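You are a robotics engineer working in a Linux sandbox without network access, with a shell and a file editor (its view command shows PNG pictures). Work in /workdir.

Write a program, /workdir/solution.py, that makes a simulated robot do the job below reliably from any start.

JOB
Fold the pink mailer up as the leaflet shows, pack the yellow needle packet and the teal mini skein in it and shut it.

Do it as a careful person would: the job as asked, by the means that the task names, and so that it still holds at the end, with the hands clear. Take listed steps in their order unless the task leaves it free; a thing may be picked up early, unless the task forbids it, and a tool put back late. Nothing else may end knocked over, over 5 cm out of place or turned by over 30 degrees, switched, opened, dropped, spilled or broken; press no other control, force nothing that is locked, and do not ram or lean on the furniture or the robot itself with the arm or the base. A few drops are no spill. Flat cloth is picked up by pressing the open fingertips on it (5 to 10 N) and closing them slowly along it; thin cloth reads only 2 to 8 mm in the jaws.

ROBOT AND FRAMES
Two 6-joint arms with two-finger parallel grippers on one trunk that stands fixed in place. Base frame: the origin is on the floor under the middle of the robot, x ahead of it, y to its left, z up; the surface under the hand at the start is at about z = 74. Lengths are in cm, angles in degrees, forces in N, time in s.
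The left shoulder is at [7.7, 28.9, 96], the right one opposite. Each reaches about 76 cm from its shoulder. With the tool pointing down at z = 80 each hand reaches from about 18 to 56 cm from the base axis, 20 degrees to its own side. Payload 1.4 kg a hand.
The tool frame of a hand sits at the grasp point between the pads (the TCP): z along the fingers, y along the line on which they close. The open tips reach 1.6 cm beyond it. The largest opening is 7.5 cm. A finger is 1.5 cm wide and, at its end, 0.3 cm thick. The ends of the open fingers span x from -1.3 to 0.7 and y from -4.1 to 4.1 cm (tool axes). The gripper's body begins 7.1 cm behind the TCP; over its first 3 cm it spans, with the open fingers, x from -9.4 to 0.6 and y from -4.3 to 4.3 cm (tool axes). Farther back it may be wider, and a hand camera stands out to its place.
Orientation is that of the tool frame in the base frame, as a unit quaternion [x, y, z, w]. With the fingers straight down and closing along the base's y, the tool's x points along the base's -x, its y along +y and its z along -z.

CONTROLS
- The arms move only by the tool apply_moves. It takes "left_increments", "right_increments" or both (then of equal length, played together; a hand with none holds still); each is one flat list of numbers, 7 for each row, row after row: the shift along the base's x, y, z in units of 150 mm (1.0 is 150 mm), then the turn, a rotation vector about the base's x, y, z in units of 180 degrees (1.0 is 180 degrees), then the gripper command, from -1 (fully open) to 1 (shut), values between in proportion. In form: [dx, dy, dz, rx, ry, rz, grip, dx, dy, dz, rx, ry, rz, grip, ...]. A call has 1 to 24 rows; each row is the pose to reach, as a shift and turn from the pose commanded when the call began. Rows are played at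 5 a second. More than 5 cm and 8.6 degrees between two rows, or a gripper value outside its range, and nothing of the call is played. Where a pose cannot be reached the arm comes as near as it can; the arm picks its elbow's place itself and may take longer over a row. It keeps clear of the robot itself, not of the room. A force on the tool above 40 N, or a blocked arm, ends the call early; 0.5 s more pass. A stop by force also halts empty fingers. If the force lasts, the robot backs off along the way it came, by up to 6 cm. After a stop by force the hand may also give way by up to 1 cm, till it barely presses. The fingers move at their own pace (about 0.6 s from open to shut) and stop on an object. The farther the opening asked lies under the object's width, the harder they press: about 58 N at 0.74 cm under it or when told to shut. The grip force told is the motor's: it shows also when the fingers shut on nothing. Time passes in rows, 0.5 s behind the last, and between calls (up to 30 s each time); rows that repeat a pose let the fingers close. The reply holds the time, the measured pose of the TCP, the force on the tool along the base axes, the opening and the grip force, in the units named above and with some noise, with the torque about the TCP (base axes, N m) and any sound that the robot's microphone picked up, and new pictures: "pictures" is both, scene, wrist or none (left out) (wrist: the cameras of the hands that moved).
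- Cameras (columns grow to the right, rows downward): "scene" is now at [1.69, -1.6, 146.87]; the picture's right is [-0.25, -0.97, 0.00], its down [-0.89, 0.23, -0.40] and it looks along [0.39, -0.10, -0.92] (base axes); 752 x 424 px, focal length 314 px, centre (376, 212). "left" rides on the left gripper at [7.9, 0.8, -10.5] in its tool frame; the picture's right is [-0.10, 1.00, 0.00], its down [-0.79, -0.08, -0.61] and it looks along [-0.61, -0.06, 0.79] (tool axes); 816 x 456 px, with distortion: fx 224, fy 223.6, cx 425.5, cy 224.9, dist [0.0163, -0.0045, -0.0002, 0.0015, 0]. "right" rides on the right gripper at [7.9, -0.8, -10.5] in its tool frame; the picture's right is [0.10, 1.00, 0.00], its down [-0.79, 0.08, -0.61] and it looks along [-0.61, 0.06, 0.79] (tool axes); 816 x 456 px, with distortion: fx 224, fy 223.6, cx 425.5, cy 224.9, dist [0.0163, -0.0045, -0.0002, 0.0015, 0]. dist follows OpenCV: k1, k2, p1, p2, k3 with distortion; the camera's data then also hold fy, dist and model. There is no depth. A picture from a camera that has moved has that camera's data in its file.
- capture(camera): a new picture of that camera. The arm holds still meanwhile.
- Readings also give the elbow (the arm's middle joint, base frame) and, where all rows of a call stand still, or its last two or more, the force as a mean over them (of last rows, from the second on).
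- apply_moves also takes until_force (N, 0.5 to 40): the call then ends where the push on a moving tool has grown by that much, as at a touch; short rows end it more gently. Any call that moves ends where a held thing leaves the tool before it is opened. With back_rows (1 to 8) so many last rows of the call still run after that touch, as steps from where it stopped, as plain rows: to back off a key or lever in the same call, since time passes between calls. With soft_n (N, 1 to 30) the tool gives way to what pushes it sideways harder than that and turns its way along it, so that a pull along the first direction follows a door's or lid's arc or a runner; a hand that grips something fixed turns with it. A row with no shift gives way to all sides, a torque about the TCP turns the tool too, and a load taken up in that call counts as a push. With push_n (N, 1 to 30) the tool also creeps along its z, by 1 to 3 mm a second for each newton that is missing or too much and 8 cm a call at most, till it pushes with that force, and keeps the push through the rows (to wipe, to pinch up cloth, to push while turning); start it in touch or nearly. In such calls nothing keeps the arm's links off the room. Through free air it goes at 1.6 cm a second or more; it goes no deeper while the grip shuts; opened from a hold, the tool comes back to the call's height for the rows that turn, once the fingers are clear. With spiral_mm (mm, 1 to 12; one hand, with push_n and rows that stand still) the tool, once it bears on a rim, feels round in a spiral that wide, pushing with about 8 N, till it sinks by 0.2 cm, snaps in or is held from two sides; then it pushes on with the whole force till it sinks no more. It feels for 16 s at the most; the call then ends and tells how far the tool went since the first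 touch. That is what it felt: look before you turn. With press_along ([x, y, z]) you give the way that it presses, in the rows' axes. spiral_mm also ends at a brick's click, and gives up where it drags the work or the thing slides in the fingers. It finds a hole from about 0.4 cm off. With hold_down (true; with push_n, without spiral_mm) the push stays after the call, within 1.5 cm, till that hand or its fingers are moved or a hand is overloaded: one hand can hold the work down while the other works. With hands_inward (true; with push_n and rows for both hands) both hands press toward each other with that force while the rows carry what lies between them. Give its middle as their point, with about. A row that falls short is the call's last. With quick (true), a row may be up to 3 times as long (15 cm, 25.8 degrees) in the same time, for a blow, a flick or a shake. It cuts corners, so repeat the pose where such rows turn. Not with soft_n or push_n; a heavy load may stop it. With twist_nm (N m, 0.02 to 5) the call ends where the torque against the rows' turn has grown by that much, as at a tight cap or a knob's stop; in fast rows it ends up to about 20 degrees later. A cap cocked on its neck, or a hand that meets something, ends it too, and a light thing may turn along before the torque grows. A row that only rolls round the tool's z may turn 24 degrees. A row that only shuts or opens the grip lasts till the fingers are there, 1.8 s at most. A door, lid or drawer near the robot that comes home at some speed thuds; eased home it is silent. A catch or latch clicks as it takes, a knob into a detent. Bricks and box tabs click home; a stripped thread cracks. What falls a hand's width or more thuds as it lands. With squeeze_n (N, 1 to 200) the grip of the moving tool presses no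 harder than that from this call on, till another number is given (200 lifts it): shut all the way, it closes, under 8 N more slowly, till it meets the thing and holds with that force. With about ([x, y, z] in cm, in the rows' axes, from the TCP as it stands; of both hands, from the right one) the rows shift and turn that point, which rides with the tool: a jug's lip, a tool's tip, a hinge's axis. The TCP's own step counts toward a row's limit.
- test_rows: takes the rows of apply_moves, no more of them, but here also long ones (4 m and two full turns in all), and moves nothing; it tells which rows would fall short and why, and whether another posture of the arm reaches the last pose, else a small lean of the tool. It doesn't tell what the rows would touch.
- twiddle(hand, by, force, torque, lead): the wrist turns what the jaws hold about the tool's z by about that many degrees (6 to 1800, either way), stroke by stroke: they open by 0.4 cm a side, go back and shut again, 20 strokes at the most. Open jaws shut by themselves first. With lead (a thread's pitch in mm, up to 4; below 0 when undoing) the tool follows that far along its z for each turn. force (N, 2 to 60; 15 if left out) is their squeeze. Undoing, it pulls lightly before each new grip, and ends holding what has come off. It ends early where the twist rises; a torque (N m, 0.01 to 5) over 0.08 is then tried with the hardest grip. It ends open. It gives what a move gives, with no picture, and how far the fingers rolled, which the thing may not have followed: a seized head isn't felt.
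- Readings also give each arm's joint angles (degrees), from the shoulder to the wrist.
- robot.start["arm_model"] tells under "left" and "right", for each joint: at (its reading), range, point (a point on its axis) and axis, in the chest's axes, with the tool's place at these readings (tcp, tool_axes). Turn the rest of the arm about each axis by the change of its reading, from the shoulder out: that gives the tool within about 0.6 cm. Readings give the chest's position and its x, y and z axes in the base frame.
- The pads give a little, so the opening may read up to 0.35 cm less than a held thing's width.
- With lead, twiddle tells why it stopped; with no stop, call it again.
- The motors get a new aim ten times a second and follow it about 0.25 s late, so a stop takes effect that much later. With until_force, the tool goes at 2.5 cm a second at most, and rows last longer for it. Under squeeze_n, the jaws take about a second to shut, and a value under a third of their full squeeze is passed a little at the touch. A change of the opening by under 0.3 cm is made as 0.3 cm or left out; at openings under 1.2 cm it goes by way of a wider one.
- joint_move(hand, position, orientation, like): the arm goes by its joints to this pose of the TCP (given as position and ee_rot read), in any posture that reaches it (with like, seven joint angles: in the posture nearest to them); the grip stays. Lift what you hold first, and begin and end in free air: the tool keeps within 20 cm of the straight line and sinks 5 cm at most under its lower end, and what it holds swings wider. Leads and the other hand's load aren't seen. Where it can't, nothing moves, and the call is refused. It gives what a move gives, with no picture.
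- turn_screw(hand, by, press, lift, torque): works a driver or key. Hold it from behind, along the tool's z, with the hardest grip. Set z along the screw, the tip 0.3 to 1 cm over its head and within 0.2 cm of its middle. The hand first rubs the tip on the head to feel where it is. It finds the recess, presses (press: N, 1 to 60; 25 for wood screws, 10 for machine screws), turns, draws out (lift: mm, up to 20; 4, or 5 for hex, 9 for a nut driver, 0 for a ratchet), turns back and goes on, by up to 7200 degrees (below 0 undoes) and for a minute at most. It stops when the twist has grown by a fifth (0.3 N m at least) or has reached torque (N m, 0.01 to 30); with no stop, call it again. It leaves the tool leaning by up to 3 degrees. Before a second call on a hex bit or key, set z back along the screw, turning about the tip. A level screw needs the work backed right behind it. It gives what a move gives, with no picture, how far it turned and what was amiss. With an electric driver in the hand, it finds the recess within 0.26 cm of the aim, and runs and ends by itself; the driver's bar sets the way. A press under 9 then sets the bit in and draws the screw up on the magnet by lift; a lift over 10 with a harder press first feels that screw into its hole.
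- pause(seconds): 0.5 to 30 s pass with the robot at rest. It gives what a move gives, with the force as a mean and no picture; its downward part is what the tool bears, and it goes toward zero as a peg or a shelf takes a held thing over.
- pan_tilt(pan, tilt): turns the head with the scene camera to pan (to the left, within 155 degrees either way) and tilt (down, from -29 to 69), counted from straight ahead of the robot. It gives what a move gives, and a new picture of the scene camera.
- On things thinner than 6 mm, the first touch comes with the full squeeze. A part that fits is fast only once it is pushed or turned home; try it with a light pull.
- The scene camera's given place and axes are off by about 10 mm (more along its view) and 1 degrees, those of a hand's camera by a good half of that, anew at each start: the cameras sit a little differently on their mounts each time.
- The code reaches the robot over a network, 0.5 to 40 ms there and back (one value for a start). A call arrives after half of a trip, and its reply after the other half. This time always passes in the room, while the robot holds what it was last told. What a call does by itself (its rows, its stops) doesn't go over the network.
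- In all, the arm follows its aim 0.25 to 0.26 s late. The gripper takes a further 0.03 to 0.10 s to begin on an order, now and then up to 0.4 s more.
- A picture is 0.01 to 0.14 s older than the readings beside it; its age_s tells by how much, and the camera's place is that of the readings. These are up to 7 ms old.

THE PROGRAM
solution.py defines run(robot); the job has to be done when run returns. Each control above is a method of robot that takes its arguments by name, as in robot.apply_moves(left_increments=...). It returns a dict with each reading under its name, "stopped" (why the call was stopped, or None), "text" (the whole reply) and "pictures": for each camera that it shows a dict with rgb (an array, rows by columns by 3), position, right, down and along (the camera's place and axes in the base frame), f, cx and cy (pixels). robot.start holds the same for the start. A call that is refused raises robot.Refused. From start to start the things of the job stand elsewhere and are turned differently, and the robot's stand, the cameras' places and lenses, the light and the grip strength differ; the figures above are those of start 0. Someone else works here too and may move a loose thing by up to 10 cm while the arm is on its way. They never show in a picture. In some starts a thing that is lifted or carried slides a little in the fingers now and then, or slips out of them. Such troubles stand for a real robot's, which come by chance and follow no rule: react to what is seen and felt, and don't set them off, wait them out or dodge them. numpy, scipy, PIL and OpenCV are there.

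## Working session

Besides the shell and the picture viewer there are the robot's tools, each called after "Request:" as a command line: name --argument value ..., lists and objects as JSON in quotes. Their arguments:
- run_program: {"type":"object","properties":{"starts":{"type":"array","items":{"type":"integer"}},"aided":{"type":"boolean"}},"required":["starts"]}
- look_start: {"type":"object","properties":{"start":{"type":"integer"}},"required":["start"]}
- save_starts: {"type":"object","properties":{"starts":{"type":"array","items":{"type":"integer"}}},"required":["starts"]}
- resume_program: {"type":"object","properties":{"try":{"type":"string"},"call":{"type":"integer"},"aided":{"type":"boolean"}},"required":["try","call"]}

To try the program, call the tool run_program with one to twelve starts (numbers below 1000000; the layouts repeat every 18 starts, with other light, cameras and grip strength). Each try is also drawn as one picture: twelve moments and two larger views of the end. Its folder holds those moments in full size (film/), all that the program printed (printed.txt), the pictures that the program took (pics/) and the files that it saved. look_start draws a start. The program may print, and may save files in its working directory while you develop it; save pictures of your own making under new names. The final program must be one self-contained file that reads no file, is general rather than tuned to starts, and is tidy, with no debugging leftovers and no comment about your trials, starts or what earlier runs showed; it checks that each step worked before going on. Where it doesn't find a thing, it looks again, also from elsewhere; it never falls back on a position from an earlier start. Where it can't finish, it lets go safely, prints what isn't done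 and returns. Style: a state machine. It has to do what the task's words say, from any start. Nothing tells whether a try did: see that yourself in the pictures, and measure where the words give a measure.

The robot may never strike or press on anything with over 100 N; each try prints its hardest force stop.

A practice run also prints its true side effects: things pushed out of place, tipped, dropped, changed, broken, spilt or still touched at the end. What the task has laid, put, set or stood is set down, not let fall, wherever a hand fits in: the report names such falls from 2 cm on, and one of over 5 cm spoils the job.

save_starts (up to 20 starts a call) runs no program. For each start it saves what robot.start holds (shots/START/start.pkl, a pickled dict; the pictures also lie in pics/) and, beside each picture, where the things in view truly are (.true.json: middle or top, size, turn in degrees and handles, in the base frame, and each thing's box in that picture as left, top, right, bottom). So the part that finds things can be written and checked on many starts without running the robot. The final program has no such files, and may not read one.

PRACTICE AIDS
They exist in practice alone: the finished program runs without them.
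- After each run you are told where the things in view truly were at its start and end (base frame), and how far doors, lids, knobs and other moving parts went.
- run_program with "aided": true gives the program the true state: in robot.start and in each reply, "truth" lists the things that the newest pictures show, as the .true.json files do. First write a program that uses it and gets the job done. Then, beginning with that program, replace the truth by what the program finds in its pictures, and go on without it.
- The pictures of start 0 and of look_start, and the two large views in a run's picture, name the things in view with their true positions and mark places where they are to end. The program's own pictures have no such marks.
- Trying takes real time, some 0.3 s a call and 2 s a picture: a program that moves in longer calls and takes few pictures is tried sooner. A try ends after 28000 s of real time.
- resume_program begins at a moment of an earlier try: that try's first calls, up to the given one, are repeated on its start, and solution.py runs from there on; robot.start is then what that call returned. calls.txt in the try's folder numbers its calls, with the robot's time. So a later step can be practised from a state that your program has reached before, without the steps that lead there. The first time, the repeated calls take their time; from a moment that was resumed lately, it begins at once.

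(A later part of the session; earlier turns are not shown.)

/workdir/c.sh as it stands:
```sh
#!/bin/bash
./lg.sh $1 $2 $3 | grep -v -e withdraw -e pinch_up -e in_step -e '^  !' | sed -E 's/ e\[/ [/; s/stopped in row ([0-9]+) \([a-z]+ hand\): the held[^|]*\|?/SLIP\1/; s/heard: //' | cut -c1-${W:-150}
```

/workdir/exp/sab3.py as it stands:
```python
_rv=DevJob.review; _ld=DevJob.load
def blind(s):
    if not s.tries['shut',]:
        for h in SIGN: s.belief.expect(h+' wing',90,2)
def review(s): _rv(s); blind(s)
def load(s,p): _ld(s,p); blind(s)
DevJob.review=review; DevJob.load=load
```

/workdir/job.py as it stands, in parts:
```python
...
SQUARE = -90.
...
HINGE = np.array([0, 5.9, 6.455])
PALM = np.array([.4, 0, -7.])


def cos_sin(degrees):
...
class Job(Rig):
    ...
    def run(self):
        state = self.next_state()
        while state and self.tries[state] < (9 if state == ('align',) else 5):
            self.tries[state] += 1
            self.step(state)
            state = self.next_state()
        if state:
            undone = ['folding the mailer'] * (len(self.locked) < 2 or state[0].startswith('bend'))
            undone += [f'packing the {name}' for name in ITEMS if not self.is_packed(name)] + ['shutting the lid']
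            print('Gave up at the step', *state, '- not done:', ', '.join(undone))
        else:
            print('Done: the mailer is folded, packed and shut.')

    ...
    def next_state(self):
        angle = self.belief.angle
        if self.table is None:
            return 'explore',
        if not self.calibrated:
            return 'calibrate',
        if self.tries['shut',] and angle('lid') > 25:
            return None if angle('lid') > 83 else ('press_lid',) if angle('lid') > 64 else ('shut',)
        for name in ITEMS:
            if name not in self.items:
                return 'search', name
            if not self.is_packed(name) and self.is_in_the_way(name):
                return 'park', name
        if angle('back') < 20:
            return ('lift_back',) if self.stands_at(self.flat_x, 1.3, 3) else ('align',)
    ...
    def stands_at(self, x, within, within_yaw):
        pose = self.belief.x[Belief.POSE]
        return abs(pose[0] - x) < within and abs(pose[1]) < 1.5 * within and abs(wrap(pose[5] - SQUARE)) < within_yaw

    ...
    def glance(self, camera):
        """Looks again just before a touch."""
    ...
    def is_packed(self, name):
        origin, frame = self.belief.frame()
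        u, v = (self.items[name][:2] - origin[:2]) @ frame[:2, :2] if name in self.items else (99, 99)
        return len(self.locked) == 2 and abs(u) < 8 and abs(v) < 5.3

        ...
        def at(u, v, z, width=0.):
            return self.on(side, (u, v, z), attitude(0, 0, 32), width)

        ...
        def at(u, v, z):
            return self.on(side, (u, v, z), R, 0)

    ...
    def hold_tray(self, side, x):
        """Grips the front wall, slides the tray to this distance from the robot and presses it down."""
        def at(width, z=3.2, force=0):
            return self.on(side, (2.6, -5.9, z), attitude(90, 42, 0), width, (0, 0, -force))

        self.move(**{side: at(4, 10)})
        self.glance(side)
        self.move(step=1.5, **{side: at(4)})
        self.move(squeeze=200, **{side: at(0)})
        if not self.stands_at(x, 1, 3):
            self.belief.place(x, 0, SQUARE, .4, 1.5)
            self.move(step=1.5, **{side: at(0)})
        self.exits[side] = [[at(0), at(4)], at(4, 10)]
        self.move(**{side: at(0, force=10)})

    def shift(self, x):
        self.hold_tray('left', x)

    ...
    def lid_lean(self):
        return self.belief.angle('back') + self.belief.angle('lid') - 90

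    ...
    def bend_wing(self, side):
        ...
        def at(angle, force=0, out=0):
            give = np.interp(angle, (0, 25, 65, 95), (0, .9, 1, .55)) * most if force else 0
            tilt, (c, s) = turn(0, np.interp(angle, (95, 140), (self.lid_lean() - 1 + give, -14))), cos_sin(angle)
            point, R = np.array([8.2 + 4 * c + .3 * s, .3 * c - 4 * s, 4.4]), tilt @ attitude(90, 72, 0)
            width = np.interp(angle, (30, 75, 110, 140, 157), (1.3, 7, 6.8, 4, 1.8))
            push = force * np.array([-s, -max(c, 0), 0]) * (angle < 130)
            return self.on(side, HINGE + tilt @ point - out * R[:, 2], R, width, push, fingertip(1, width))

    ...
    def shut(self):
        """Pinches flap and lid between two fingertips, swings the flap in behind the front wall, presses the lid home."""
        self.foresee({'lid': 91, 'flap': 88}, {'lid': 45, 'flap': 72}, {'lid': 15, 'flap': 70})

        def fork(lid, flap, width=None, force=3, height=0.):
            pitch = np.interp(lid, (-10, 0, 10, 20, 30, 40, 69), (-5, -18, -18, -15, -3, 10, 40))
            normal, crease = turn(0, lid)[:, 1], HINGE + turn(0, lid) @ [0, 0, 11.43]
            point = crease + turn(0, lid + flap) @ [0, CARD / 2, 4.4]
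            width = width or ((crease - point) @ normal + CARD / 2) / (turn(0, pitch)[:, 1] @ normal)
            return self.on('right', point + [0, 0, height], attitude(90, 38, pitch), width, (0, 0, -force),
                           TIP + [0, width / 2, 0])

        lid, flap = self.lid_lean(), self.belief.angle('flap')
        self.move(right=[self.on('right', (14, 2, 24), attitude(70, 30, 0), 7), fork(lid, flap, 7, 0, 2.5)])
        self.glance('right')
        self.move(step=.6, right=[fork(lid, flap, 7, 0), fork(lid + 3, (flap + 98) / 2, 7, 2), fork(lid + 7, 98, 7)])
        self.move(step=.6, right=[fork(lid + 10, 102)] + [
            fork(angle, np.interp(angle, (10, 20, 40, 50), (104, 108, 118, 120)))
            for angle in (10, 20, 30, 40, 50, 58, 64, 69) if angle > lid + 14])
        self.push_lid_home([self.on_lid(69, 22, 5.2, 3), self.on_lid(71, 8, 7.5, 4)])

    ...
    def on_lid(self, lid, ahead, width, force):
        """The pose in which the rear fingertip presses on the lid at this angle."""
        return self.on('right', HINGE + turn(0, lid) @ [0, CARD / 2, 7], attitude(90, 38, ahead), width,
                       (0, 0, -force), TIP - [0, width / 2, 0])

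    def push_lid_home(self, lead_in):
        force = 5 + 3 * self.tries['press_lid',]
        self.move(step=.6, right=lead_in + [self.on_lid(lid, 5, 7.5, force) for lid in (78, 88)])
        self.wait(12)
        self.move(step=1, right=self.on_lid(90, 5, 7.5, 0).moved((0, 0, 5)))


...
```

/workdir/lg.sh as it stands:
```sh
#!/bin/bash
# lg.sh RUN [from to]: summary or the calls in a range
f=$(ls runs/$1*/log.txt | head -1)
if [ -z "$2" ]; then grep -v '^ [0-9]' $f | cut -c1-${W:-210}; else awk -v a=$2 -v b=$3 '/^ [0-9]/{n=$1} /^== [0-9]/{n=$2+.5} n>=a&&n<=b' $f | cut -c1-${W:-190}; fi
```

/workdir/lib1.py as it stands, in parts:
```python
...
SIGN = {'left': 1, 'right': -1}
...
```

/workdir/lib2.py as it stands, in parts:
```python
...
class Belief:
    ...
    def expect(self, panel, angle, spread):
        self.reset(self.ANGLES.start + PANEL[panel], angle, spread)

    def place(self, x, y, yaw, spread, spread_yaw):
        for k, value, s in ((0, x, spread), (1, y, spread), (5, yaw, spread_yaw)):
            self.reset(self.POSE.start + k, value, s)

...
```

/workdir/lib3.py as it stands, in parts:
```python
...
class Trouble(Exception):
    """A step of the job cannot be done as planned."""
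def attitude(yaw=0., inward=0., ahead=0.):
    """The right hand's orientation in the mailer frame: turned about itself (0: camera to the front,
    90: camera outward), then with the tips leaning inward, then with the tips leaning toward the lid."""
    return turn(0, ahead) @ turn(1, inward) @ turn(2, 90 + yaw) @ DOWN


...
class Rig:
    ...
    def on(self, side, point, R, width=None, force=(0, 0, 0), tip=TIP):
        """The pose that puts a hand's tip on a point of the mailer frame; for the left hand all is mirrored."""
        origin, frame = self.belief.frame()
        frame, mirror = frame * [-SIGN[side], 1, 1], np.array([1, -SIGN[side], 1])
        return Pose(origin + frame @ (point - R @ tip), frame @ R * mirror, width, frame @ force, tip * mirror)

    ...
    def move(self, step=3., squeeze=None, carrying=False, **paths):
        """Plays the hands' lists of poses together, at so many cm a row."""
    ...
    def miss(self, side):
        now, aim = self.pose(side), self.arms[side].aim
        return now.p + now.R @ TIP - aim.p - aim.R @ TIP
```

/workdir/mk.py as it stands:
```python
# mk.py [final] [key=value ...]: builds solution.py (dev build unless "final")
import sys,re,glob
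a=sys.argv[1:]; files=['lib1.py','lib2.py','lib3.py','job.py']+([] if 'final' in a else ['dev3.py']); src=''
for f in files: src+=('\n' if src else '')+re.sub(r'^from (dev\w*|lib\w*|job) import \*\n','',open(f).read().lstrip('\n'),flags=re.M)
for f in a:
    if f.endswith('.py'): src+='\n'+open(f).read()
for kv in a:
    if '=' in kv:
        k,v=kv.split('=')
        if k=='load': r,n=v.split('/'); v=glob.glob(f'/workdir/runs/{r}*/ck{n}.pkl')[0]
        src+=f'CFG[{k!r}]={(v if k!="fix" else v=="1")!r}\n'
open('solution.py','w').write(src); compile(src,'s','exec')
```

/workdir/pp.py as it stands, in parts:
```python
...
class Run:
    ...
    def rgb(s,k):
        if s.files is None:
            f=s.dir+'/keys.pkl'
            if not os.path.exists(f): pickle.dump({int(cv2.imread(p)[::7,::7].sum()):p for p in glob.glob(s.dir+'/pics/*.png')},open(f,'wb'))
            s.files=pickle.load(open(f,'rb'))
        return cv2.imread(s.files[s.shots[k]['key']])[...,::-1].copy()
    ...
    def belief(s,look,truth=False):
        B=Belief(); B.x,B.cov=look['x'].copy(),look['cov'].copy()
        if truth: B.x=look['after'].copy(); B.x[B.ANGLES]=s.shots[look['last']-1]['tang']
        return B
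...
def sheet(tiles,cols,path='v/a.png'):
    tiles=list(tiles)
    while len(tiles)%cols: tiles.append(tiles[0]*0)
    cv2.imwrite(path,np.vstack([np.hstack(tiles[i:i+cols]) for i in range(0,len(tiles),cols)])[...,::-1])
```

Request:
resume_program --try "085_start39" --call 374 --aided true

```text
start 39: the program ran to its end; ended at 871 s after 61 calls; force stops 0; side effects: none; picture: runs/091_start39/film.png
truly, at the start (base frame, cm): pink mailer middle [33.8, 5.9, 74.1], turned -65.0 degrees; yellow needle packet middle [36.6, -28.6, 74.8], turned 156.0 degrees; pink mailer inside top [34.2, 6.1, 74.3], turned -65.0 degrees; teal mini skein middle [24.3, 29.6, 75.7], turned 22.0 degrees; pink mailer left back ear middle [36.9, 20.2, 74.1], turned to 0.0 degrees (shut 90.0, open 0.0); pink mailer left wall top middle [27.0, 20.4, 74.1], turned to 0.0 degrees (shut 90.0, open 0.0); pink mailer left outer wall middle [28.5, 17.2, 74.1], turned to -0.0 degrees (shut 90.0, open 0.0); pink mailer left inner wall middle [25.5, 23.5, 74.1], turned to 0.0 degrees (shut 90.0, open 0.0); pink mailer left lid wing middle [45.6, 23.1, 74.1], turned to 0.0 degrees (shut 90.0, open 0.0); pink mailer right front ear middle [30.7, -8.4, 74.1], turned to -0.0 degrees (shut 90.0, open 0.0); pink mailer front wall middle [25.6, 2.1, 74.1], turned to 0.0 degrees (shut 90.0, open 0.0); pink mailer left front ear middle [20.8, 12.6, 74.1], turned to -0.0 degrees (shut 90.0, open 0.0); pink mailer back wall middle [42.0, 9.7, 74.1], turned to -0.0 degrees (shut 90.0, open 0.0); pink mailer right outer wall middle [39.1, -5.4, 74.1], turned to -0.0 degrees (shut 90.0, open 0.0); pink mailer lid middle [50.0, 13.5, 74.1], turned to -0.0 degrees (shut 90.0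, open 0.0); pink mailer right wall top middle [40.6, -8.6, 74.1], turned to 0.0 degrees (shut 90.0, open 0.0)
truly, at the end (base frame, cm): pink mailer middle [35.8, 0.3, 74.1], turned -90.0 degrees; yellow needle packet middle [36.5, -37.3, 74.8], turned 180.0 degrees; pink mailer inside top [36.2, 0.3, 74.3], turned -90.0 degrees; teal mini skein middle [37.2, 38.0, 75.7], turned 3.0 degrees; pink mailer right wall top middle [35.8, -8.8, 80.5], turned to 88.2 degrees (shut 90.0, open 0.0); pink mailer left wall top middle [35.8, 9.3, 80.5], turned to 89.9 degrees (shut 90.0, open 0.0); pink mailer right lid wing middle [40.0, -7.8, 86.4], turned to 94.5 degrees (shut 90.0, open 0.0); pink mailer left lid wing middle [40.0, 8.2, 86.4], turned to 94.9 degrees (shut 90.0, open 0.0); pink mailer right outer wall middle [35.8, -9.1, 77.3], turned to 89.6 degrees (shut 90.0, open 0.0); pink mailer right inner wall middle [35.8, -8.4, 77.4], turned to 91.1 degrees (shut 90.0, open 0.0); pink mailer left outer wall middle [35.9, 9.6, 77.3], turned to 89.6 degrees (shut 90.0, open 0.0); pink mailer left inner wall middle [35.8, 8.9, 77.4], turned to 89.4 degrees (shut 90.0, open 0.0); pink mailer tuck flap middle [40.5, 0.2, 93.4], turned to 62.3 degrees (shut 90.0, open 0.0); pink mailer front wall middle [29.9, 0.3, 77.3], turned to 90.3 degrees (shut 90.0, open 0.0); pink mailer lid middle [42.3, 0.2, 86.2], turned to -4.3 degrees (shut 90.0, open 0.0); pink mailer back wall middle [41.8, 0.2, 77.3], turned to 89.2 degrees (shut 90.0, open 0.0)
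truly, parts that move: pink mailer left back ear turns from 90 (shut) to 0 (open) degrees: 0 at the start, 0 to 89.5 on the way, 89.5 at the end; pink mailer left wall top turns from 90 (shut) to 0 (open) degrees: 0 at the start, 0 to 90.1 on the way, 89.9 at the end; pink mailer left outer wall turns from 90 (shut) to 0 (open) degrees: -0 at the start, -0 to 89.6 on the way, 89.6 at the end; pink mailer left inner wall turns from 90 (shut) to 0 (open) degrees: 0 at the start, 0 to 89.4 on the way, 89.4 at the end; pink mailer left lid wing turns from 90 (shut) to 0 (open) degrees: 0 at the start, 0 to 158.6 on the way, 94.9 at the end; pink mailer right front ear turns from 90 (shut) to 0 (open) degrees: -0 at the start, -0 to 89.5 on the way, 89.5 at the end; pink mailer front wall turns from 90 (shut) to 0 (open) degrees: 0 at the start, 0 to 91.2 on the way, 90.3 at the end; pink mailer left front ear turns from 90 (shut) to 0 (open) degrees: -0 at the start, -0 to 89.5 on the way, 89.5 at the end
```

```bash
cd /workdir && W=130 ./c.sh 091 374 440 | grep -v -e hold_tray
```

```text
== 374 bend_wing right [ 36.2   0.3 -90. ] front=90 back=91 lid=-8 flap=63 RW=16 t=770
 glance err[ 0.2 -0.3 -0.2] 
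 381 bend_wing:14 R[19. -1.6 14.1] [2.7 -10.5 2.1] f[0 -2 0] w6.0 r13.5 a46 s7.2
 382 bend_wing:14 R[20. 1.8 14. ] [3.7 -7. 2. ] f[0 -1 1] w4.5 r13.1 a28 s7.1
 383 bend_wing:14 R[21.1 5.2 14. ] [4.7 -3.7 2. ] f[-1 -2 0] w3.0 r13.4 a10 s7.3
 384 bend_wing:14 R[16.5 8.8 11.9] [0.2 -0.1 -0.2] f[0 -2 1] w1.3 r9.1 a-16 s5.8
 glance err[ 0.2 -0.3 -0.2] 
 387 bend_wing:16 R[11.6 8.3 10.4] [0. -0.4 -0.1] f[0 2 -1] w1.3 r4.3 a-28 s4.2
 388 bend_wing:17 R[12.1 5.3 10.7] [7.5 0.1 -0.5] f[1 2 0] w1.3 RW=19 r4.3 a9 s4.1
 389 bend_wing:17 R[11.9 3.8 10.9] [7.2 -1.4 -0.3] f[3 2 -1] w1.3 [36.1 0.3 -90. ] t1 front=91 lid=-4 RW=29 r4.4 a24 s4.3
 390 bend_wing:17 R[10.3 3.9 11.1] [5.7 -1.2 -0.1] f[3 3 -1] w5.1 [36. 0.2 -91. ] t1 lid=-3 RW=62 r3.9 a54 s4.6
 391 bend_wing:17 R[7.6 4.7 11.2] [3. -0.4 0. ] f[2 -2 0] w6.9 front=90 lid=-9 RW=102 r4.0 a95 s4.5
 392 bend_wing:17 R[5.4 5.1 11.2] [0.7 -0.1 0. ] f[1 -2 1] w4.0 [36. 0.2 -90. ] back=90 lid=-13 RW=138 r3.8 a133 s4.5
 393 bend_wing:17 R[4.8 5. 11.1] [0.1 -0.1 -0.1] f[3 1 -1] w1.8 lid=-11 RW=158 r3.5 a154 s4.4
 394 bend_wing:18 r3.5 a153 s4.4
 395 bend_wing:19 R[9.2 3. 11.4] [-0. 0.3 0. ] f[0 -1 1] w6.9 RW=95 r3.9 a70 s4.3
 396 bend_wing:20 R[16.7 3.7 13.7] [-0.1 0.6 -0.1] f[-2 -2 1] w6.9 r9.5 a21 s6.7
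 review err[ 0.4 -0.4 -0.5] 
== 404 bend_wing left [ 36.1   0.2 -90. ] front=90 back=90 lid=-11 flap=62 RW=95 t=819
 glance err[ 0.3 -0.4 -0.2] 
 411 bend_wing:14 L[-19.4 -1.7 14.2] [-3. -11. 2.4] f[0 -2 0] w6.0 r13.4 a47 s6.7
 412 bend_wing:14 L[-20.3 1.7 14.1] [-3.9 -7.6 2.3] f[1 -2 1] w4.5 r12.7 a30 s6.9
 413 bend_wing:14 L[-21.2 5.3 14. ] [-4.8 -4. 2.2] f[1 -2 0] w3.0 r12.8 a10 s7.2
 414 bend_wing:14 L[-16.6 9.3 11.7] [-0.3 0. -0.1] f[1 -1 1] w1.3 r8.5 a-21 s5.9
 glance err[ 0.1 -0.2 -0.3] 
 417 bend_wing:16 L[-11.8 8.6 10.2] [-0.2 -0.3 -0.1] f[0 1 0] w1.3 r4.0 a-32 s4.2
 418 bend_wing:17 L[-12.2 5.9 10.7] [-7.6 0.7 -0.5] f[-1 2 0] w1.3 [35.7 0.2 -90. ] t1 LW=5 r3.8 a2 s4.2
 419 bend_wing:17 L[-12.2 4.9 10.8] [-7.5 -0.3 -0.4] f[-2 3 -2] w1.3 [35.7 0.3 -90. ] t1 LW=10 r3.8 a15 s4.2
 420 bend_wing:17 L[-12.1 3.9 10.8] [-7.5 -1.3 -0.4] f[-3 3 0] w1.3 [35.6 0.3 -89. ] t1 LW=17 r3.9 a26 s4.1
 421 bend_wing:17 L[-10.5 3.8 10.8] [-5.9 -1.4 -0.3] f[-2 3 0] w5.1 [35.5 0.4 -89. ] t1 lid=4 LW=52 r3.2 a54 s4.6
 422 bend_wing:17 L[-7.9 4.9 11. ] [-3.2 -0.2 -0.2] f[-3 -2 1] w7.0 [35.7 0.3 -90. ] front=90 lid=-2 LW=98 r3.4 a101 s4.7
 423 bend_wing:17 L[-5.5 5.2 11. ] [-0.9 0. -0.2] f[-1 -3 0] w4.0 back=89 lid=-7 LW=140 r3.8 a140 s4.5
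 424 bend_wing:17 L[-4.8 4.9 11.1] [-0.2 -0.3 -0.1] f[-1 2 -1] w1.8 lid=-6 LW=159 r3.9 a157 s4.5
 425 bend_wing:18 r3.9 a157 s4.5
 426 bend_wing:19 L[-9.2 3.3 11.5] [-0.1 0.3 -0.1] f[1 -2 0] w6.9 lid=-4 LW=95 r3.1 a74 s4.8
 427 bend_wing:20 L[-16.9 4.1 13.8] [-0.1 0.5 -0.2] f[0 -1 1] w6.9 r8.8 a16 s7.1
 review err[ 0.4 -0.4 -0.2] 
== end 435 [ 35.8   0.3 -90. ] base=0 front=90 back=89 lid=-4 flap=62 RFE=90 RBE=90 RO=90 RT=88 RI=91 RW=94 LFE=90 LBE=90 LO=90 LT
```

```bash
cd /workdir && grep -h "shut:16" runs/08[35]*/log.txt | grep -v "stopped" | awk '{print}' | sed -E 's/.* e(\[[^]]*\]) f(\[[^]]*\]).*/\1\2/' | awk 'NR%3==0' | tr '\n' ' '; python3 - <<'P'
s=open('job.py').read()
s=s.replace("(self.lid_lean() - 1 + give, -14)","(self.lid_lean() - 1 + give, -18)")
old=s[s.index("        self.move(step=.6, right=[fork(lid + 10, 102)] + ["):s.index("        self.push_lid_home([self.on_lid(69")]
new='''        swing = [fork(angle, np.interp(angle, (10, 20, 40, 50), (104, 108, 118, 120)))
                 for angle in (10, 20, 30, 40, 50, 58, 64, 69)]
        self.move(step=.6, right=[fork(lid + 10, 102)] + swing[max(int(lid + 14) // 10, 0):])
        if self.miss('right')[2] > .45:
            self.move(step=1, right=swing[::-1] + [fork(-8, 100, force=0), fork(-20, 100, force=0)])
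            self.move(step=1, right=[fork(-12, 85, 7, 0), fork(-10, 62, 7, 0, 4)])
            for side in SIGN:
                self.belief.expect(side + ' wing', 80, 1)
            raise Trouble('the wings do not go in')
'''
s=s.replace(old,new)
s=s.replace("        return len(self.locked) == 2 and abs(u) < 8 and abs(v) < 5.3","        return self.tries['shut',] > 0 or len(self.locked) == 2 and abs(u) < 8 and abs(v) < 5.3")
open('job.py','w').write(s)
P
python3 mk.py exp/sab3.py fix=0 tries=2 load=090_start39/483
```

```text
[0. 1.8 6.6][0 1 5] [0.1 -0.5 -0.4][0 -1 4] [0.1 -0.5 -0.3][-1 -1 3] 
```

Request:
resume_program --try "090_start39" --call 483 --aided true

```text
start 39: the program ran to its end; ended at 990 s after 32 calls; force stops 0; side effects: none; picture: runs/092_start39/film.png
truly, at the start (base frame, cm): pink mailer middle [33.8, 5.9, 74.1], turned -65.0 degrees; yellow needle packet middle [36.6, -28.6, 74.8], turned 156.0 degrees; pink mailer inside top [34.2, 6.1, 74.3], turned -65.0 degrees; teal mini skein middle [24.3, 29.6, 75.7], turned 22.0 degrees; pink mailer left back ear middle [36.9, 20.2, 74.1], turned to 0.0 degrees (shut 90.0, open 0.0); pink mailer left wall top middle [27.0, 20.4, 74.1], turned to 0.0 degrees (shut 90.0, open 0.0); pink mailer left outer wall middle [28.5, 17.2, 74.1], turned to -0.0 degrees (shut 90.0, open 0.0); pink mailer left inner wall middle [25.5, 23.5, 74.1], turned to 0.0 degrees (shut 90.0, open 0.0); pink mailer left lid wing middle [45.6, 23.1, 74.1], turned to 0.0 degrees (shut 90.0, open 0.0); pink mailer right front ear middle [30.7, -8.4, 74.1], turned to -0.0 degrees (shut 90.0, open 0.0); pink mailer front wall middle [25.6, 2.1, 74.1], turned to 0.0 degrees (shut 90.0,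 open 0.0); pink mailer left front ear middle [20.8, 12.6, 74.1], turned to -0.0 degrees (shut 90.0, open 0.0); pink mailer back wall middle [42.0, 9.7, 74.1], turned to -0.0 degrees (shut 90.0, open 0.0); pink mailer right outer wall middle [39.1, -5.4, 74.1], turned to -0.0 degrees (shut 90.0, open 0.0); pink mailer lid middle [50.0, 13.5, 74.1], turned to -0.0 degrees (shut 90.0, open 0.0); pink mailer right wall top middle [40.6, -8.6, 74.1], turned to 0.0 degrees (shut 90.0, open 0.0)
truly, at the end (base frame, cm): pink mailer middle [38.5, -4.9, 74.1], turned -79.0 degrees; yellow needle packet middle [40.5, -7.4, 75.1], turned -169.0 degrees; pink mailer inside top [38.9, -4.8, 74.3], turned -79.0 degrees; teal mini skein middle [39.1, -1.5, 76.0], turned 18.0 degrees; pink mailer right lid wing middle [42.1, -12.9, 85.3], turned to 81.4 degrees (shut 90.0, open 0.0); pink mailer right wall top middle [40.3, -13.7, 80.4], turned to 93.6 degrees (shut 90.0, open 0.0); pink mailer tuck flap middle [38.2, -4.9, 91.2], turned to 76.0 degrees (shut 90.0, open 0.0); pink mailer right outer wall middle [40.3, -14.0, 77.3], turned to 89.6 degrees (shut 90.0, open 0.0); pink mailer right inner wall middle [40.2, -13.3, 77.3], turned to 85.7 degrees (shut 90.0, open 0.0); pink mailer front wall middle [32.7, -6.0, 77.3], turned to 90.0 degrees (shut 90.0, open 0.0); pink mailer left lid wing middle [38.8, 3.7, 85.3], turned to 85.7 degrees (shut 90.0, open 0.0); pink mailer lid middle [42.6, -4.1, 85.9], turned to 17.3 degrees (shut 90.0, open 0.0); pink mailer left wall top middle [36.8, 4.0, 80.5], turned to 89.9 degrees (shut 90.0, open 0.0); pink mailer left outer wall middle [36.7, 4.3, 77.3], turned to 89.6 degrees (shut 90.0, open 0.0); pink mailer left inner wall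 middle [36.8, 3.6, 77.4], turned to 89.4 degrees (shut 90.0, open 0.0); pink mailer back wall middle [44.3, -3.7, 77.3], turned to 90.1 degrees (shut 90.0, open 0.0)
truly, parts that move: pink mailer left back ear turns from 90 (shut) to 0 (open) degrees: 0 at the start, 0 to 0 on the way, 0 at the end; pink mailer left wall top turns from 90 (shut) to 0 (open) degrees: 0 at the start, 0 to 90 on the way, 89.9 at the end; pink mailer left outer wall turns from 90 (shut) to 0 (open) degrees: -0 at the start, -0 to 89.6 on the way, 89.6 at the end; pink mailer left inner wall turns from 90 (shut) to 0 (open) degrees: 0 at the start, 0 to 89.4 on the way, 89.4 at the end; pink mailer left lid wing turns from 90 (shut) to 0 (open) degrees: 0 at the start, 0 to 87.7 on the way, 85.7 at the end; pink mailer right front ear turns from 90 (shut) to 0 (open) degrees: -0 at the start, -0 to 89.5 on the way, 89.5 at the end; pink mailer front wall turns from 90 (shut) to 0 (open) degrees: 0 at the start, 0 to 90 on the way, 90 at the end; pink mailer left front ear turns from 90 (shut) to 0 (open) degrees: -0 at the start, -0 to -0 on the way, -0 at the end
shut was cut short: the wings do not go in
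bend_wing right was cut short: the mailer is no longer where it was
```

```bash
cd /workdir && W=170 ./c.sh 092 483 540; grep -h withdraw runs/092*/log.txt | cut -c1-150 | head; for d in runs/083* runs/085*; do grep "shut:1[0-9]" $d/log.txt | tail -1 | sed -E 's/.* e(\[[^]]*\]) f(\[[^]]*\]).*/\1\2/'; done | tr '\n' ' '
```

```text
== 483 shut [ 36.    0.4 -89. ] front=90 back=89 lid=-10 flap=62 RW=82 LW=86 t=934
 484 shut:13 R[-0.1 4.8 23. ] [-0.1 0. 0.1] f[0 -2 -1] w7.2 [36. 0.4 -89. ] front=90 back=89 lid=-10 flap=62 RFE=90 RBE=90 RO=90 RT=88 RI=91 RW=82 LFE=90 LBE=90 LO=90 LT
 BAD glance err[ 0.5 -0.1 0.2] RW=90/82 LW=90/86
 487 shut:15 R[0.2 2.5 17.7] [0.2 0.1 -0. ] f[2 -2 2] w6.9 back=90 lid=-0 flap=98 
 488 shut:18 R[0. -2.5 12.7] [0. 1.7 6.5] f[1 0 2] w5.2 [35.3 0.5 -89. ] lid=23 flap=123 
 489 shut:18 R[-0.3 -3.2 7.6] [-0.3 1. 1.4] f[3 -3 10] w4.6 [34.2 0.8 -88. ] lid=39 flap=128 RT=95 RI=86 RW=87 LW=87 
 490 shut:18 R[-0.3 -3.3 7.2] [-0.3 1. 1.1] f[0 -2 9] w4.6 lid=42 
 491 shut:20 R[-0.3 -3.1 8.9] [-0.3 -8.6 -9.2] f[-1 2 3] w4.6 [33.8 0.8 -88. ] lid=28 RT=94 RW=83 LW=86 SLIP6
 492 shut:20 L[-19.2 -4.7 13.9] [-0.1 0.1 -0.1] f[1 -1 0] w7.5 R[0.4 -0.9 13.7] e[0.4 -6.4 -4.4] f[1 -2 -1] w5.1 [30.2 0.1 -88. ] t25 lid=10 flap=117 RW=82 
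 493 shut:20 L[-19.2 -4.7 13.9] [-0.1 0.1 -0.1] f[0 0 1] w7.5 R[0. 5.5 18.1] e[0. -0. -0.] f[1 -3 -1] w5.3 [37.5 0.8 -88. ] t18 flap=111 
 494 shut:21 R[-0. 4.8 24.7] [-0. 0.3 0.2] f[0 -1 0] w7.0 [37.3 0.6 -86. ] lid=16 flap=72 
shut was cut short: the wings do not go in
 495 back_off:5 L[-20.9 -5.2 21.6] [-0. 0.3 0.1] f[0 0 -1] w7.5 
 496 back_off:5 R[3.1 8.7 31.3] [-0.1 0.3 0.1] f[-1 0 0] w7.5 
 review err[ 0.4 -0.3 0.2] LW=81/86
== 504 bend_wing right [ 37.3   0.6 -86. ] front=90 back=90 lid=16 flap=72 RW=82 LW=86 t=976
 505 hold_tray:5 L[-2.5 -5.8 10. ] [0.1 0.1 0. ] f[-1 -1 1] w4.0 [38.2 -4.7 -78. ] lid=18 flap=76 
bend_wing right was cut short: the mailer is no longer where it was
 508 back_off:5 L[-5.7 -5.6 16.9] [0.1 0.3 0.2] f[1 0 -1] w5.5 [38.5 -4.9 -79. ] 
 509 back_off:5 R[20.2 -8.4 21.7] [-0. 0.2 0.1] f[-1 0 -1] w7.5 
 BAD review err[ 0.4 -0.2 0.2] back=87/90 lid=22/17 LW=81/86 skein[ -2.5 4.8 -14. ] packet[ -3. 4.9 -11. ]
== end 515 [ 38.5  -4.9 -79. ] base=0 front=90 back=90 lid=17 flap=76 RFE=90 RBE=90 RO=90 RT=94 RI=86 RW=81 LFE=90 LBE=90 LO=90 LT=90 LI=89 LW=86 t=990 cpu=2
 497 withdraw:4 L[-19.2 -5.2 13.9] e[-0.1 -0.6 -0.1] f[-1 0 0] w7.5 
 498 withdraw:4 R[19. -5.7 14. ] e[0.1 -0.3 -0. ] f[0 1 0] w7.5 
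 510 withdraw:4 L[-19.3 -3.5 14. ] e[-0. 0.1 -0. ] f[-1 -2 -1] w7.3 
 511 withdraw:4 R[18.7 -7. 13.9] e[0.1 -0.6 -0.1] f[1 -1 0] w7.5 
[0. 0.2 0.1][2 -3 2] [0.1 -0.1 -0.2][0 -1 3] [0.3 -0.2 -0.2][1 -1 4] [0.2 -0. -0. ][0 -2 2] [0.1 0.1 -0.1][1 -2 2] [0.3 -0.5 -0.4][1 -1 5] [0.2 -0.3 -0.4][-1 -1 2] [0.1 -0.5 -0.4][0 -1 4] [0.1 -0.5 -0.3][-1 -1 3] 
```

```bash
cd /workdir && python3 - <<'P'
s=open('job.py').read()
old=s[s.index("        swing = [fork(angle"):s.index("        self.push_lid_home([self.on_lid(69")]
new='''        self.move(step=.6, right=[fork(lid + 10, 102)] + [
            fork(angle, np.interp(angle, (10, 20, 40, 50), (104, 108, 118, 120)))
            for angle in (10, 20, 30, 40, 50, 58, 64, 69) if angle > lid + 14])
        if self.miss('right')[2] > .55:
            for side in SIGN:
                self.belief.expect(side + ' wing', 80, 1)
            self.move(step=1, right=[fork(58, 110, 7.5, 0), fork(35, 85, 7.5, 0), fork(20, 70, 7.5, 0, 3)])
            raise Trouble('the wings do not go in')
'''
s=s.replace(old,new)
old=s[s.index("        def at(width, z=3.2, force=0):"):s.index("    def shift(self, x):")]
new='''        def at(width, z=3.2, force=0):
            aside = np.clip(self.lid_lean() / 8, 0, 2) if width else 0
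            return self.on(side, (2.6, -5.9 - aside, z), attitude(90, 42, 0), width + 1.7 * aside, (0, 0, -force))

        self.move(**{side: at(4, 10)})
        self.glance(side)
        self.move(step=1.5, **{side: at(4)})
        self.move(squeeze=200, **{side: at(0)})
        if not self.stands_at(x, 1, 3):
            self.belief.place(x, 0, SQUARE, .4, 1.5)
            self.move(step=1.5, **{side: at(0)})
        self.exits[side] = [[at(0), at(4)], at(4, 10)]
        self.move(**{side: at(0, force=10)})

'''
s=s.replace(old,new)
open('job.py','w').write(s)
P
python3 mk.py exp/sab3.py fix=0 tries=3 load=090_start39/483
```

```text
(no output)
```

Request:
resume_program --try "090_start39" --call 483 --aided true

```text
start 39: the program ran to its end; ended at 995 s after 39 calls; force stops 0; side effects: none; picture: runs/093_start39/film.png
truly, at the start (base frame, cm): pink mailer middle [33.8, 5.9, 74.1], turned -65.0 degrees; yellow needle packet middle [36.6, -28.6, 74.8], turned 156.0 degrees; pink mailer inside top [34.2, 6.1, 74.3], turned -65.0 degrees; teal mini skein middle [24.3, 29.6, 75.7], turned 22.0 degrees; pink mailer left back ear middle [36.9, 20.2, 74.1], turned to 0.0 degrees (shut 90.0, open 0.0); pink mailer left wall top middle [27.0, 20.4, 74.1], turned to 0.0 degrees (shut 90.0, open 0.0); pink mailer left outer wall middle [28.5, 17.2, 74.1], turned to -0.0 degrees (shut 90.0, open 0.0); pink mailer left inner wall middle [25.5, 23.5, 74.1], turned to 0.0 degrees (shut 90.0, open 0.0); pink mailer left lid wing middle [45.6, 23.1, 74.1], turned to 0.0 degrees (shut 90.0, open 0.0); pink mailer right front ear middle [30.7, -8.4, 74.1], turned to -0.0 degrees (shut 90.0, open 0.0); pink mailer front wall middle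 [25.6, 2.1, 74.1], turned to 0.0 degrees (shut 90.0, open 0.0); pink mailer left front ear middle [20.8, 12.6, 74.1], turned to -0.0 degrees (shut 90.0, open 0.0); pink mailer back wall middle [42.0, 9.7, 74.1], turned to -0.0 degrees (shut 90.0, open 0.0); pink mailer right outer wall middle [39.1, -5.4, 74.1], turned to -0.0 degrees (shut 90.0, open 0.0); pink mailer lid middle [50.0, 13.5, 74.1], turned to -0.0 degrees (shut 90.0, open 0.0); pink mailer right wall top middle [40.6, -8.6, 74.1], turned to 0.0 degrees (shut 90.0, open 0.0)
truly, at the end (base frame, cm): pink mailer middle [35.6, -9.9, 74.1], turned -70.0 degrees; yellow needle packet middle [36.3, -12.5, 75.1], turned -161.0 degrees; pink mailer inside top [36.0, -9.7, 74.3], turned -70.0 degrees; teal mini skein middle [34.7, -6.5, 76.0], turned 25.0 degrees; pink mailer right lid wing middle [40.3, -17.3, 85.3], turned to 81.3 degrees (shut 90.0, open 0.0); pink mailer right wall top middle [38.7, -18.3, 80.4], turned to 93.6 degrees (shut 90.0, open 0.0); pink mailer right front ear middle [35.6, -19.4, 77.2], turned to 89.5 degrees (shut 90.0, open 0.0); pink mailer tuck flap middle [35.2, -10.0, 91.5], turned to 70.1 degrees (shut 90.0, open 0.0); pink mailer right outer wall middle [38.8, -18.7, 77.3], turned to 89.6 degrees (shut 90.0, open 0.0); pink mailer right inner wall middle [38.5, -18.0, 77.3], turned to 85.7 degrees (shut 90.0, open 0.0); pink mailer front wall middle [30.1, -11.9, 77.3], turned to 90.0 degrees (shut 90.0, open 0.0); pink mailer left lid wing middle [34.5, -1.3, 85.3], turned to 85.8 degrees (shut 90.0, open 0.0); pink mailer lid middle [39.5, -8.5, 85.9], turned to 17.4 degrees (shut 90.0, open 0.0); pink mailer left wall top middle [32.6, -1.4, 80.5], turned to 90.0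 degrees (shut 90.0, open 0.0); pink mailer left outer wall middle [32.5, -1.1, 77.3], turned to 89.6 degrees (shut 90.0, open 0.0); pink mailer left inner wall middle [32.7, -1.7, 77.4], turned to 89.4 degrees (shut 90.0, open 0.0)
truly, parts that move: pink mailer left back ear turns from 90 (shut) to 0 (open) degrees: 0 at the start, 0 to 0 on the way, 0 at the end; pink mailer left wall top turns from 90 (shut) to 0 (open) degrees: 0 at the start, 0 to 90 on the way, 90 at the end; pink mailer left outer wall turns from 90 (shut) to 0 (open) degrees: -0 at the start, -0 to 89.6 on the way, 89.6 at the end; pink mailer left inner wall turns from 90 (shut) to 0 (open) degrees: 0 at the start, 0 to 89.4 on the way, 89.4 at the end; pink mailer left lid wing turns from 90 (shut) to 0 (open) degrees: 0 at the start, 0 to 87.6 on the way, 85.8 at the end; pink mailer right front ear turns from 90 (shut) to 0 (open) degrees: -0 at the start, -0 to 89.5 on the way, 89.5 at the end; pink mailer front wall turns from 90 (shut) to 0 (open) degrees: 0 at the start, 0 to 90 on the way, 90 at the end; pink mailer left front ear turns from 90 (shut) to 0 (open) degrees: -0 at the start, -0 to -0 on the way, -0 at the end
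shut was cut short: the wings do not go in
bend_wing right was cut short: the mailer is no longer where it was
bend_wing right was cut short: the mailer is no longer where it was
```

```bash
cd /workdir && sed -n '8,40p' runs/093*/log.txt | sed -E 's/ +/ /g' | cut -c1-170; python3 - <<'P'
from pp import *
R=Run('093'); ks=[k for k,h in enumerate(R.shots) if h['camera']=='left'][:3]
sheet([cv2.resize(R.rgb(k),(544,304)) for k in ks],3)
P
```

```text
 491 shut:22 R[0. -2.4 19.7] e[0. -0. -0.6] f[1 -3 0] w7.5 [34.3 0.8 -86. ] t3 lid=11 flap=56 RT=94 RW=82 LW=86 
 492 shut:22 R[-0. -2.4 20.3] e[-0. 0. -0.] f[1 -3 -1] w7.5 [34.3 0.8 -86. ] t1 flap=58 
shut was cut short: the wings do not go in
 493 back_off:5 L[-21. -5.3 21.6] e[-0.1 0.2 0.1] f[1 0 0] w7.5 lid=13 flap=60 
 494 back_off:5 R[2.4 3.9 26.4] e[-0.8 1.8 0.1] f[0 -3 -1] w7.5 
 495 withdraw:4 L[-19.3 -5.2 13.9] e[-0.2 -0.6 -0.1] f[0 1 0] w7.5 
 496 withdraw:4 R[18.9 -5.8 14. ] e[-0. -0.4 0. ] f[-1 1 1] w7.5 
 BAD review err[ 0.4 -0.3 -0. ] LW=80/86 skein[ 2.3 -0.8 -5. ] packet[ 3.1 -0.5 -4. ]
== 500 bend_wing right [ 34.3 0.8 -86. ] front=90 back=90 lid=13 flap=60 RW=82 LW=86 t=968
 501 hold_tray:6 L[-3. -8.1 9.7] e[-0.4 -0.3 -0.3] f[-1 1 0] w7.2 [34.5 -4.4 -78. ] lid=18 flap=67 
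bend_wing right was cut short: the mailer is no longer where it was
 504 back_off:5 L[-6. -7.6 16.7] e[0.1 0.3 0.2] f[1 -1 -1] w7.5 
 505 back_off:5 R[20.6 -5.4 21.7] e[0. 0.2 0.1] f[0 0 -1] w7.5 
 506 withdraw:4 L[-19.4 -3.7 14. ] e[-0.1 0. 0. ] f[0 -2 0] w7.5 
 507 withdraw:4 R[18.7 -7. 13.8] e[0.1 -0.7 -0.2] f[0 1 0] w7.5 
 BAD review err[ 0.3 -0.2 -0.3] back=87/90 lid=23/17 LW=80/86 skein[ 2.4 4.7 -12. ] packet[ 2.5 4.9 -11. ]
== 511 bend_wing right [ 34.7 -4.6 -78. ] front=90 back=90 lid=17 flap=67 RW=81 LW=86 t=982
 512 hold_tray:6 L[-2.9 -8.1 9.9] e[-0.3 -0.2 -0.1] f[-3 0 0] w7.5 [35.5 -9.6 -70. ] flap=70 
bend_wing right was cut short: the mailer is no longer where it was
 515 back_off:5 L[-5.8 -7.8 17.1] e[0.2 0.1 0.2] f[1 0 -1] w7.5 
 516 back_off:5 R[13.8 -9.1 21.6] e[-0. 0.2 0.2] f[0 0 0] w7.5 
 517 withdraw:4 L[-19.8 -1.1 14.1] e[-0.1 -0. 0.1] f[-1 -2 0] w7.5 
 518 withdraw:4 R[17.5 -9.4 14. ] e[-0.1 -0.6 -0. ] f[-1 0 0] w7.5 
 BAD review err[ 0.4 -0.2 0. ] lid=23/17 flap=67/70 LW=80/86 skein[ 1.9 9.8 -21. ] packet[ 1.2 10. -19. ]
== end 522 [ 35.6 -9.9 -70. ] base=0 front=90 back=90 lid=17 flap=70 RFE=90 RBE=90 RO=90 RT=94 RI=86 RW=81 LFE=90 LBE=90 LO=90 LT=90 LI=89 LW=86 t=995 cpu=3
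```

View /workdir/v/a.png

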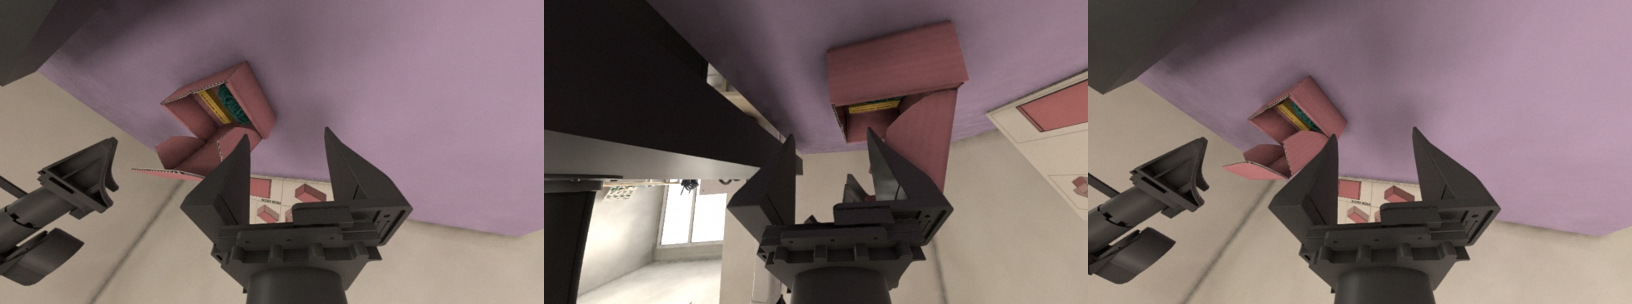

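```bash
cd /workdir && python3 - <<'P'
s=open('job.py').read()
s=s.replace('''            for side in SIGN:
                self.belief.expect(side + ' wing', 80, 1)
            self.move(step=1, right=[fork(58''','''            self.move(step=1, right=[fork(58''').replace("the wings do not go in","the lid does not go down")
s=s.replace('''            aside = np.clip(self.lid_lean() / 8, 0, 2) if width else 0
            return self.on(side, (2.6, -5.9 - aside, z), attitude(90, 42, 0), width + 1.7 * aside, (0, 0, -force))
''','''            return self.on(side, (2.6, -5.9, z), attitude(90, 42, 0), width, (0, 0, -force))
''')
s=s.replace("if self.tries['shut',] and angle('lid') > 25:","if self.tries['shut',] and angle('lid') > 8:")
s=s.replace("(9 if state == ('align',) else 5)","MOST_TRIES.get(state[0], 5)")
s=s.replace("PALM = np.array([.4, 0, -7.])\n","PALM = np.array([.4, 0, -7.])\nMOST_TRIES = {'align': 9, 'lift_edge': 7, 'shut': 3}\n")
open('job.py','w').write(s)
P
python3 dry.py 0 | tail -2; python3 mk.py fix=0
```

```text
Done: the mailer is folded, packed and shut.
   ['park skein', 'park packet', 'align']
```

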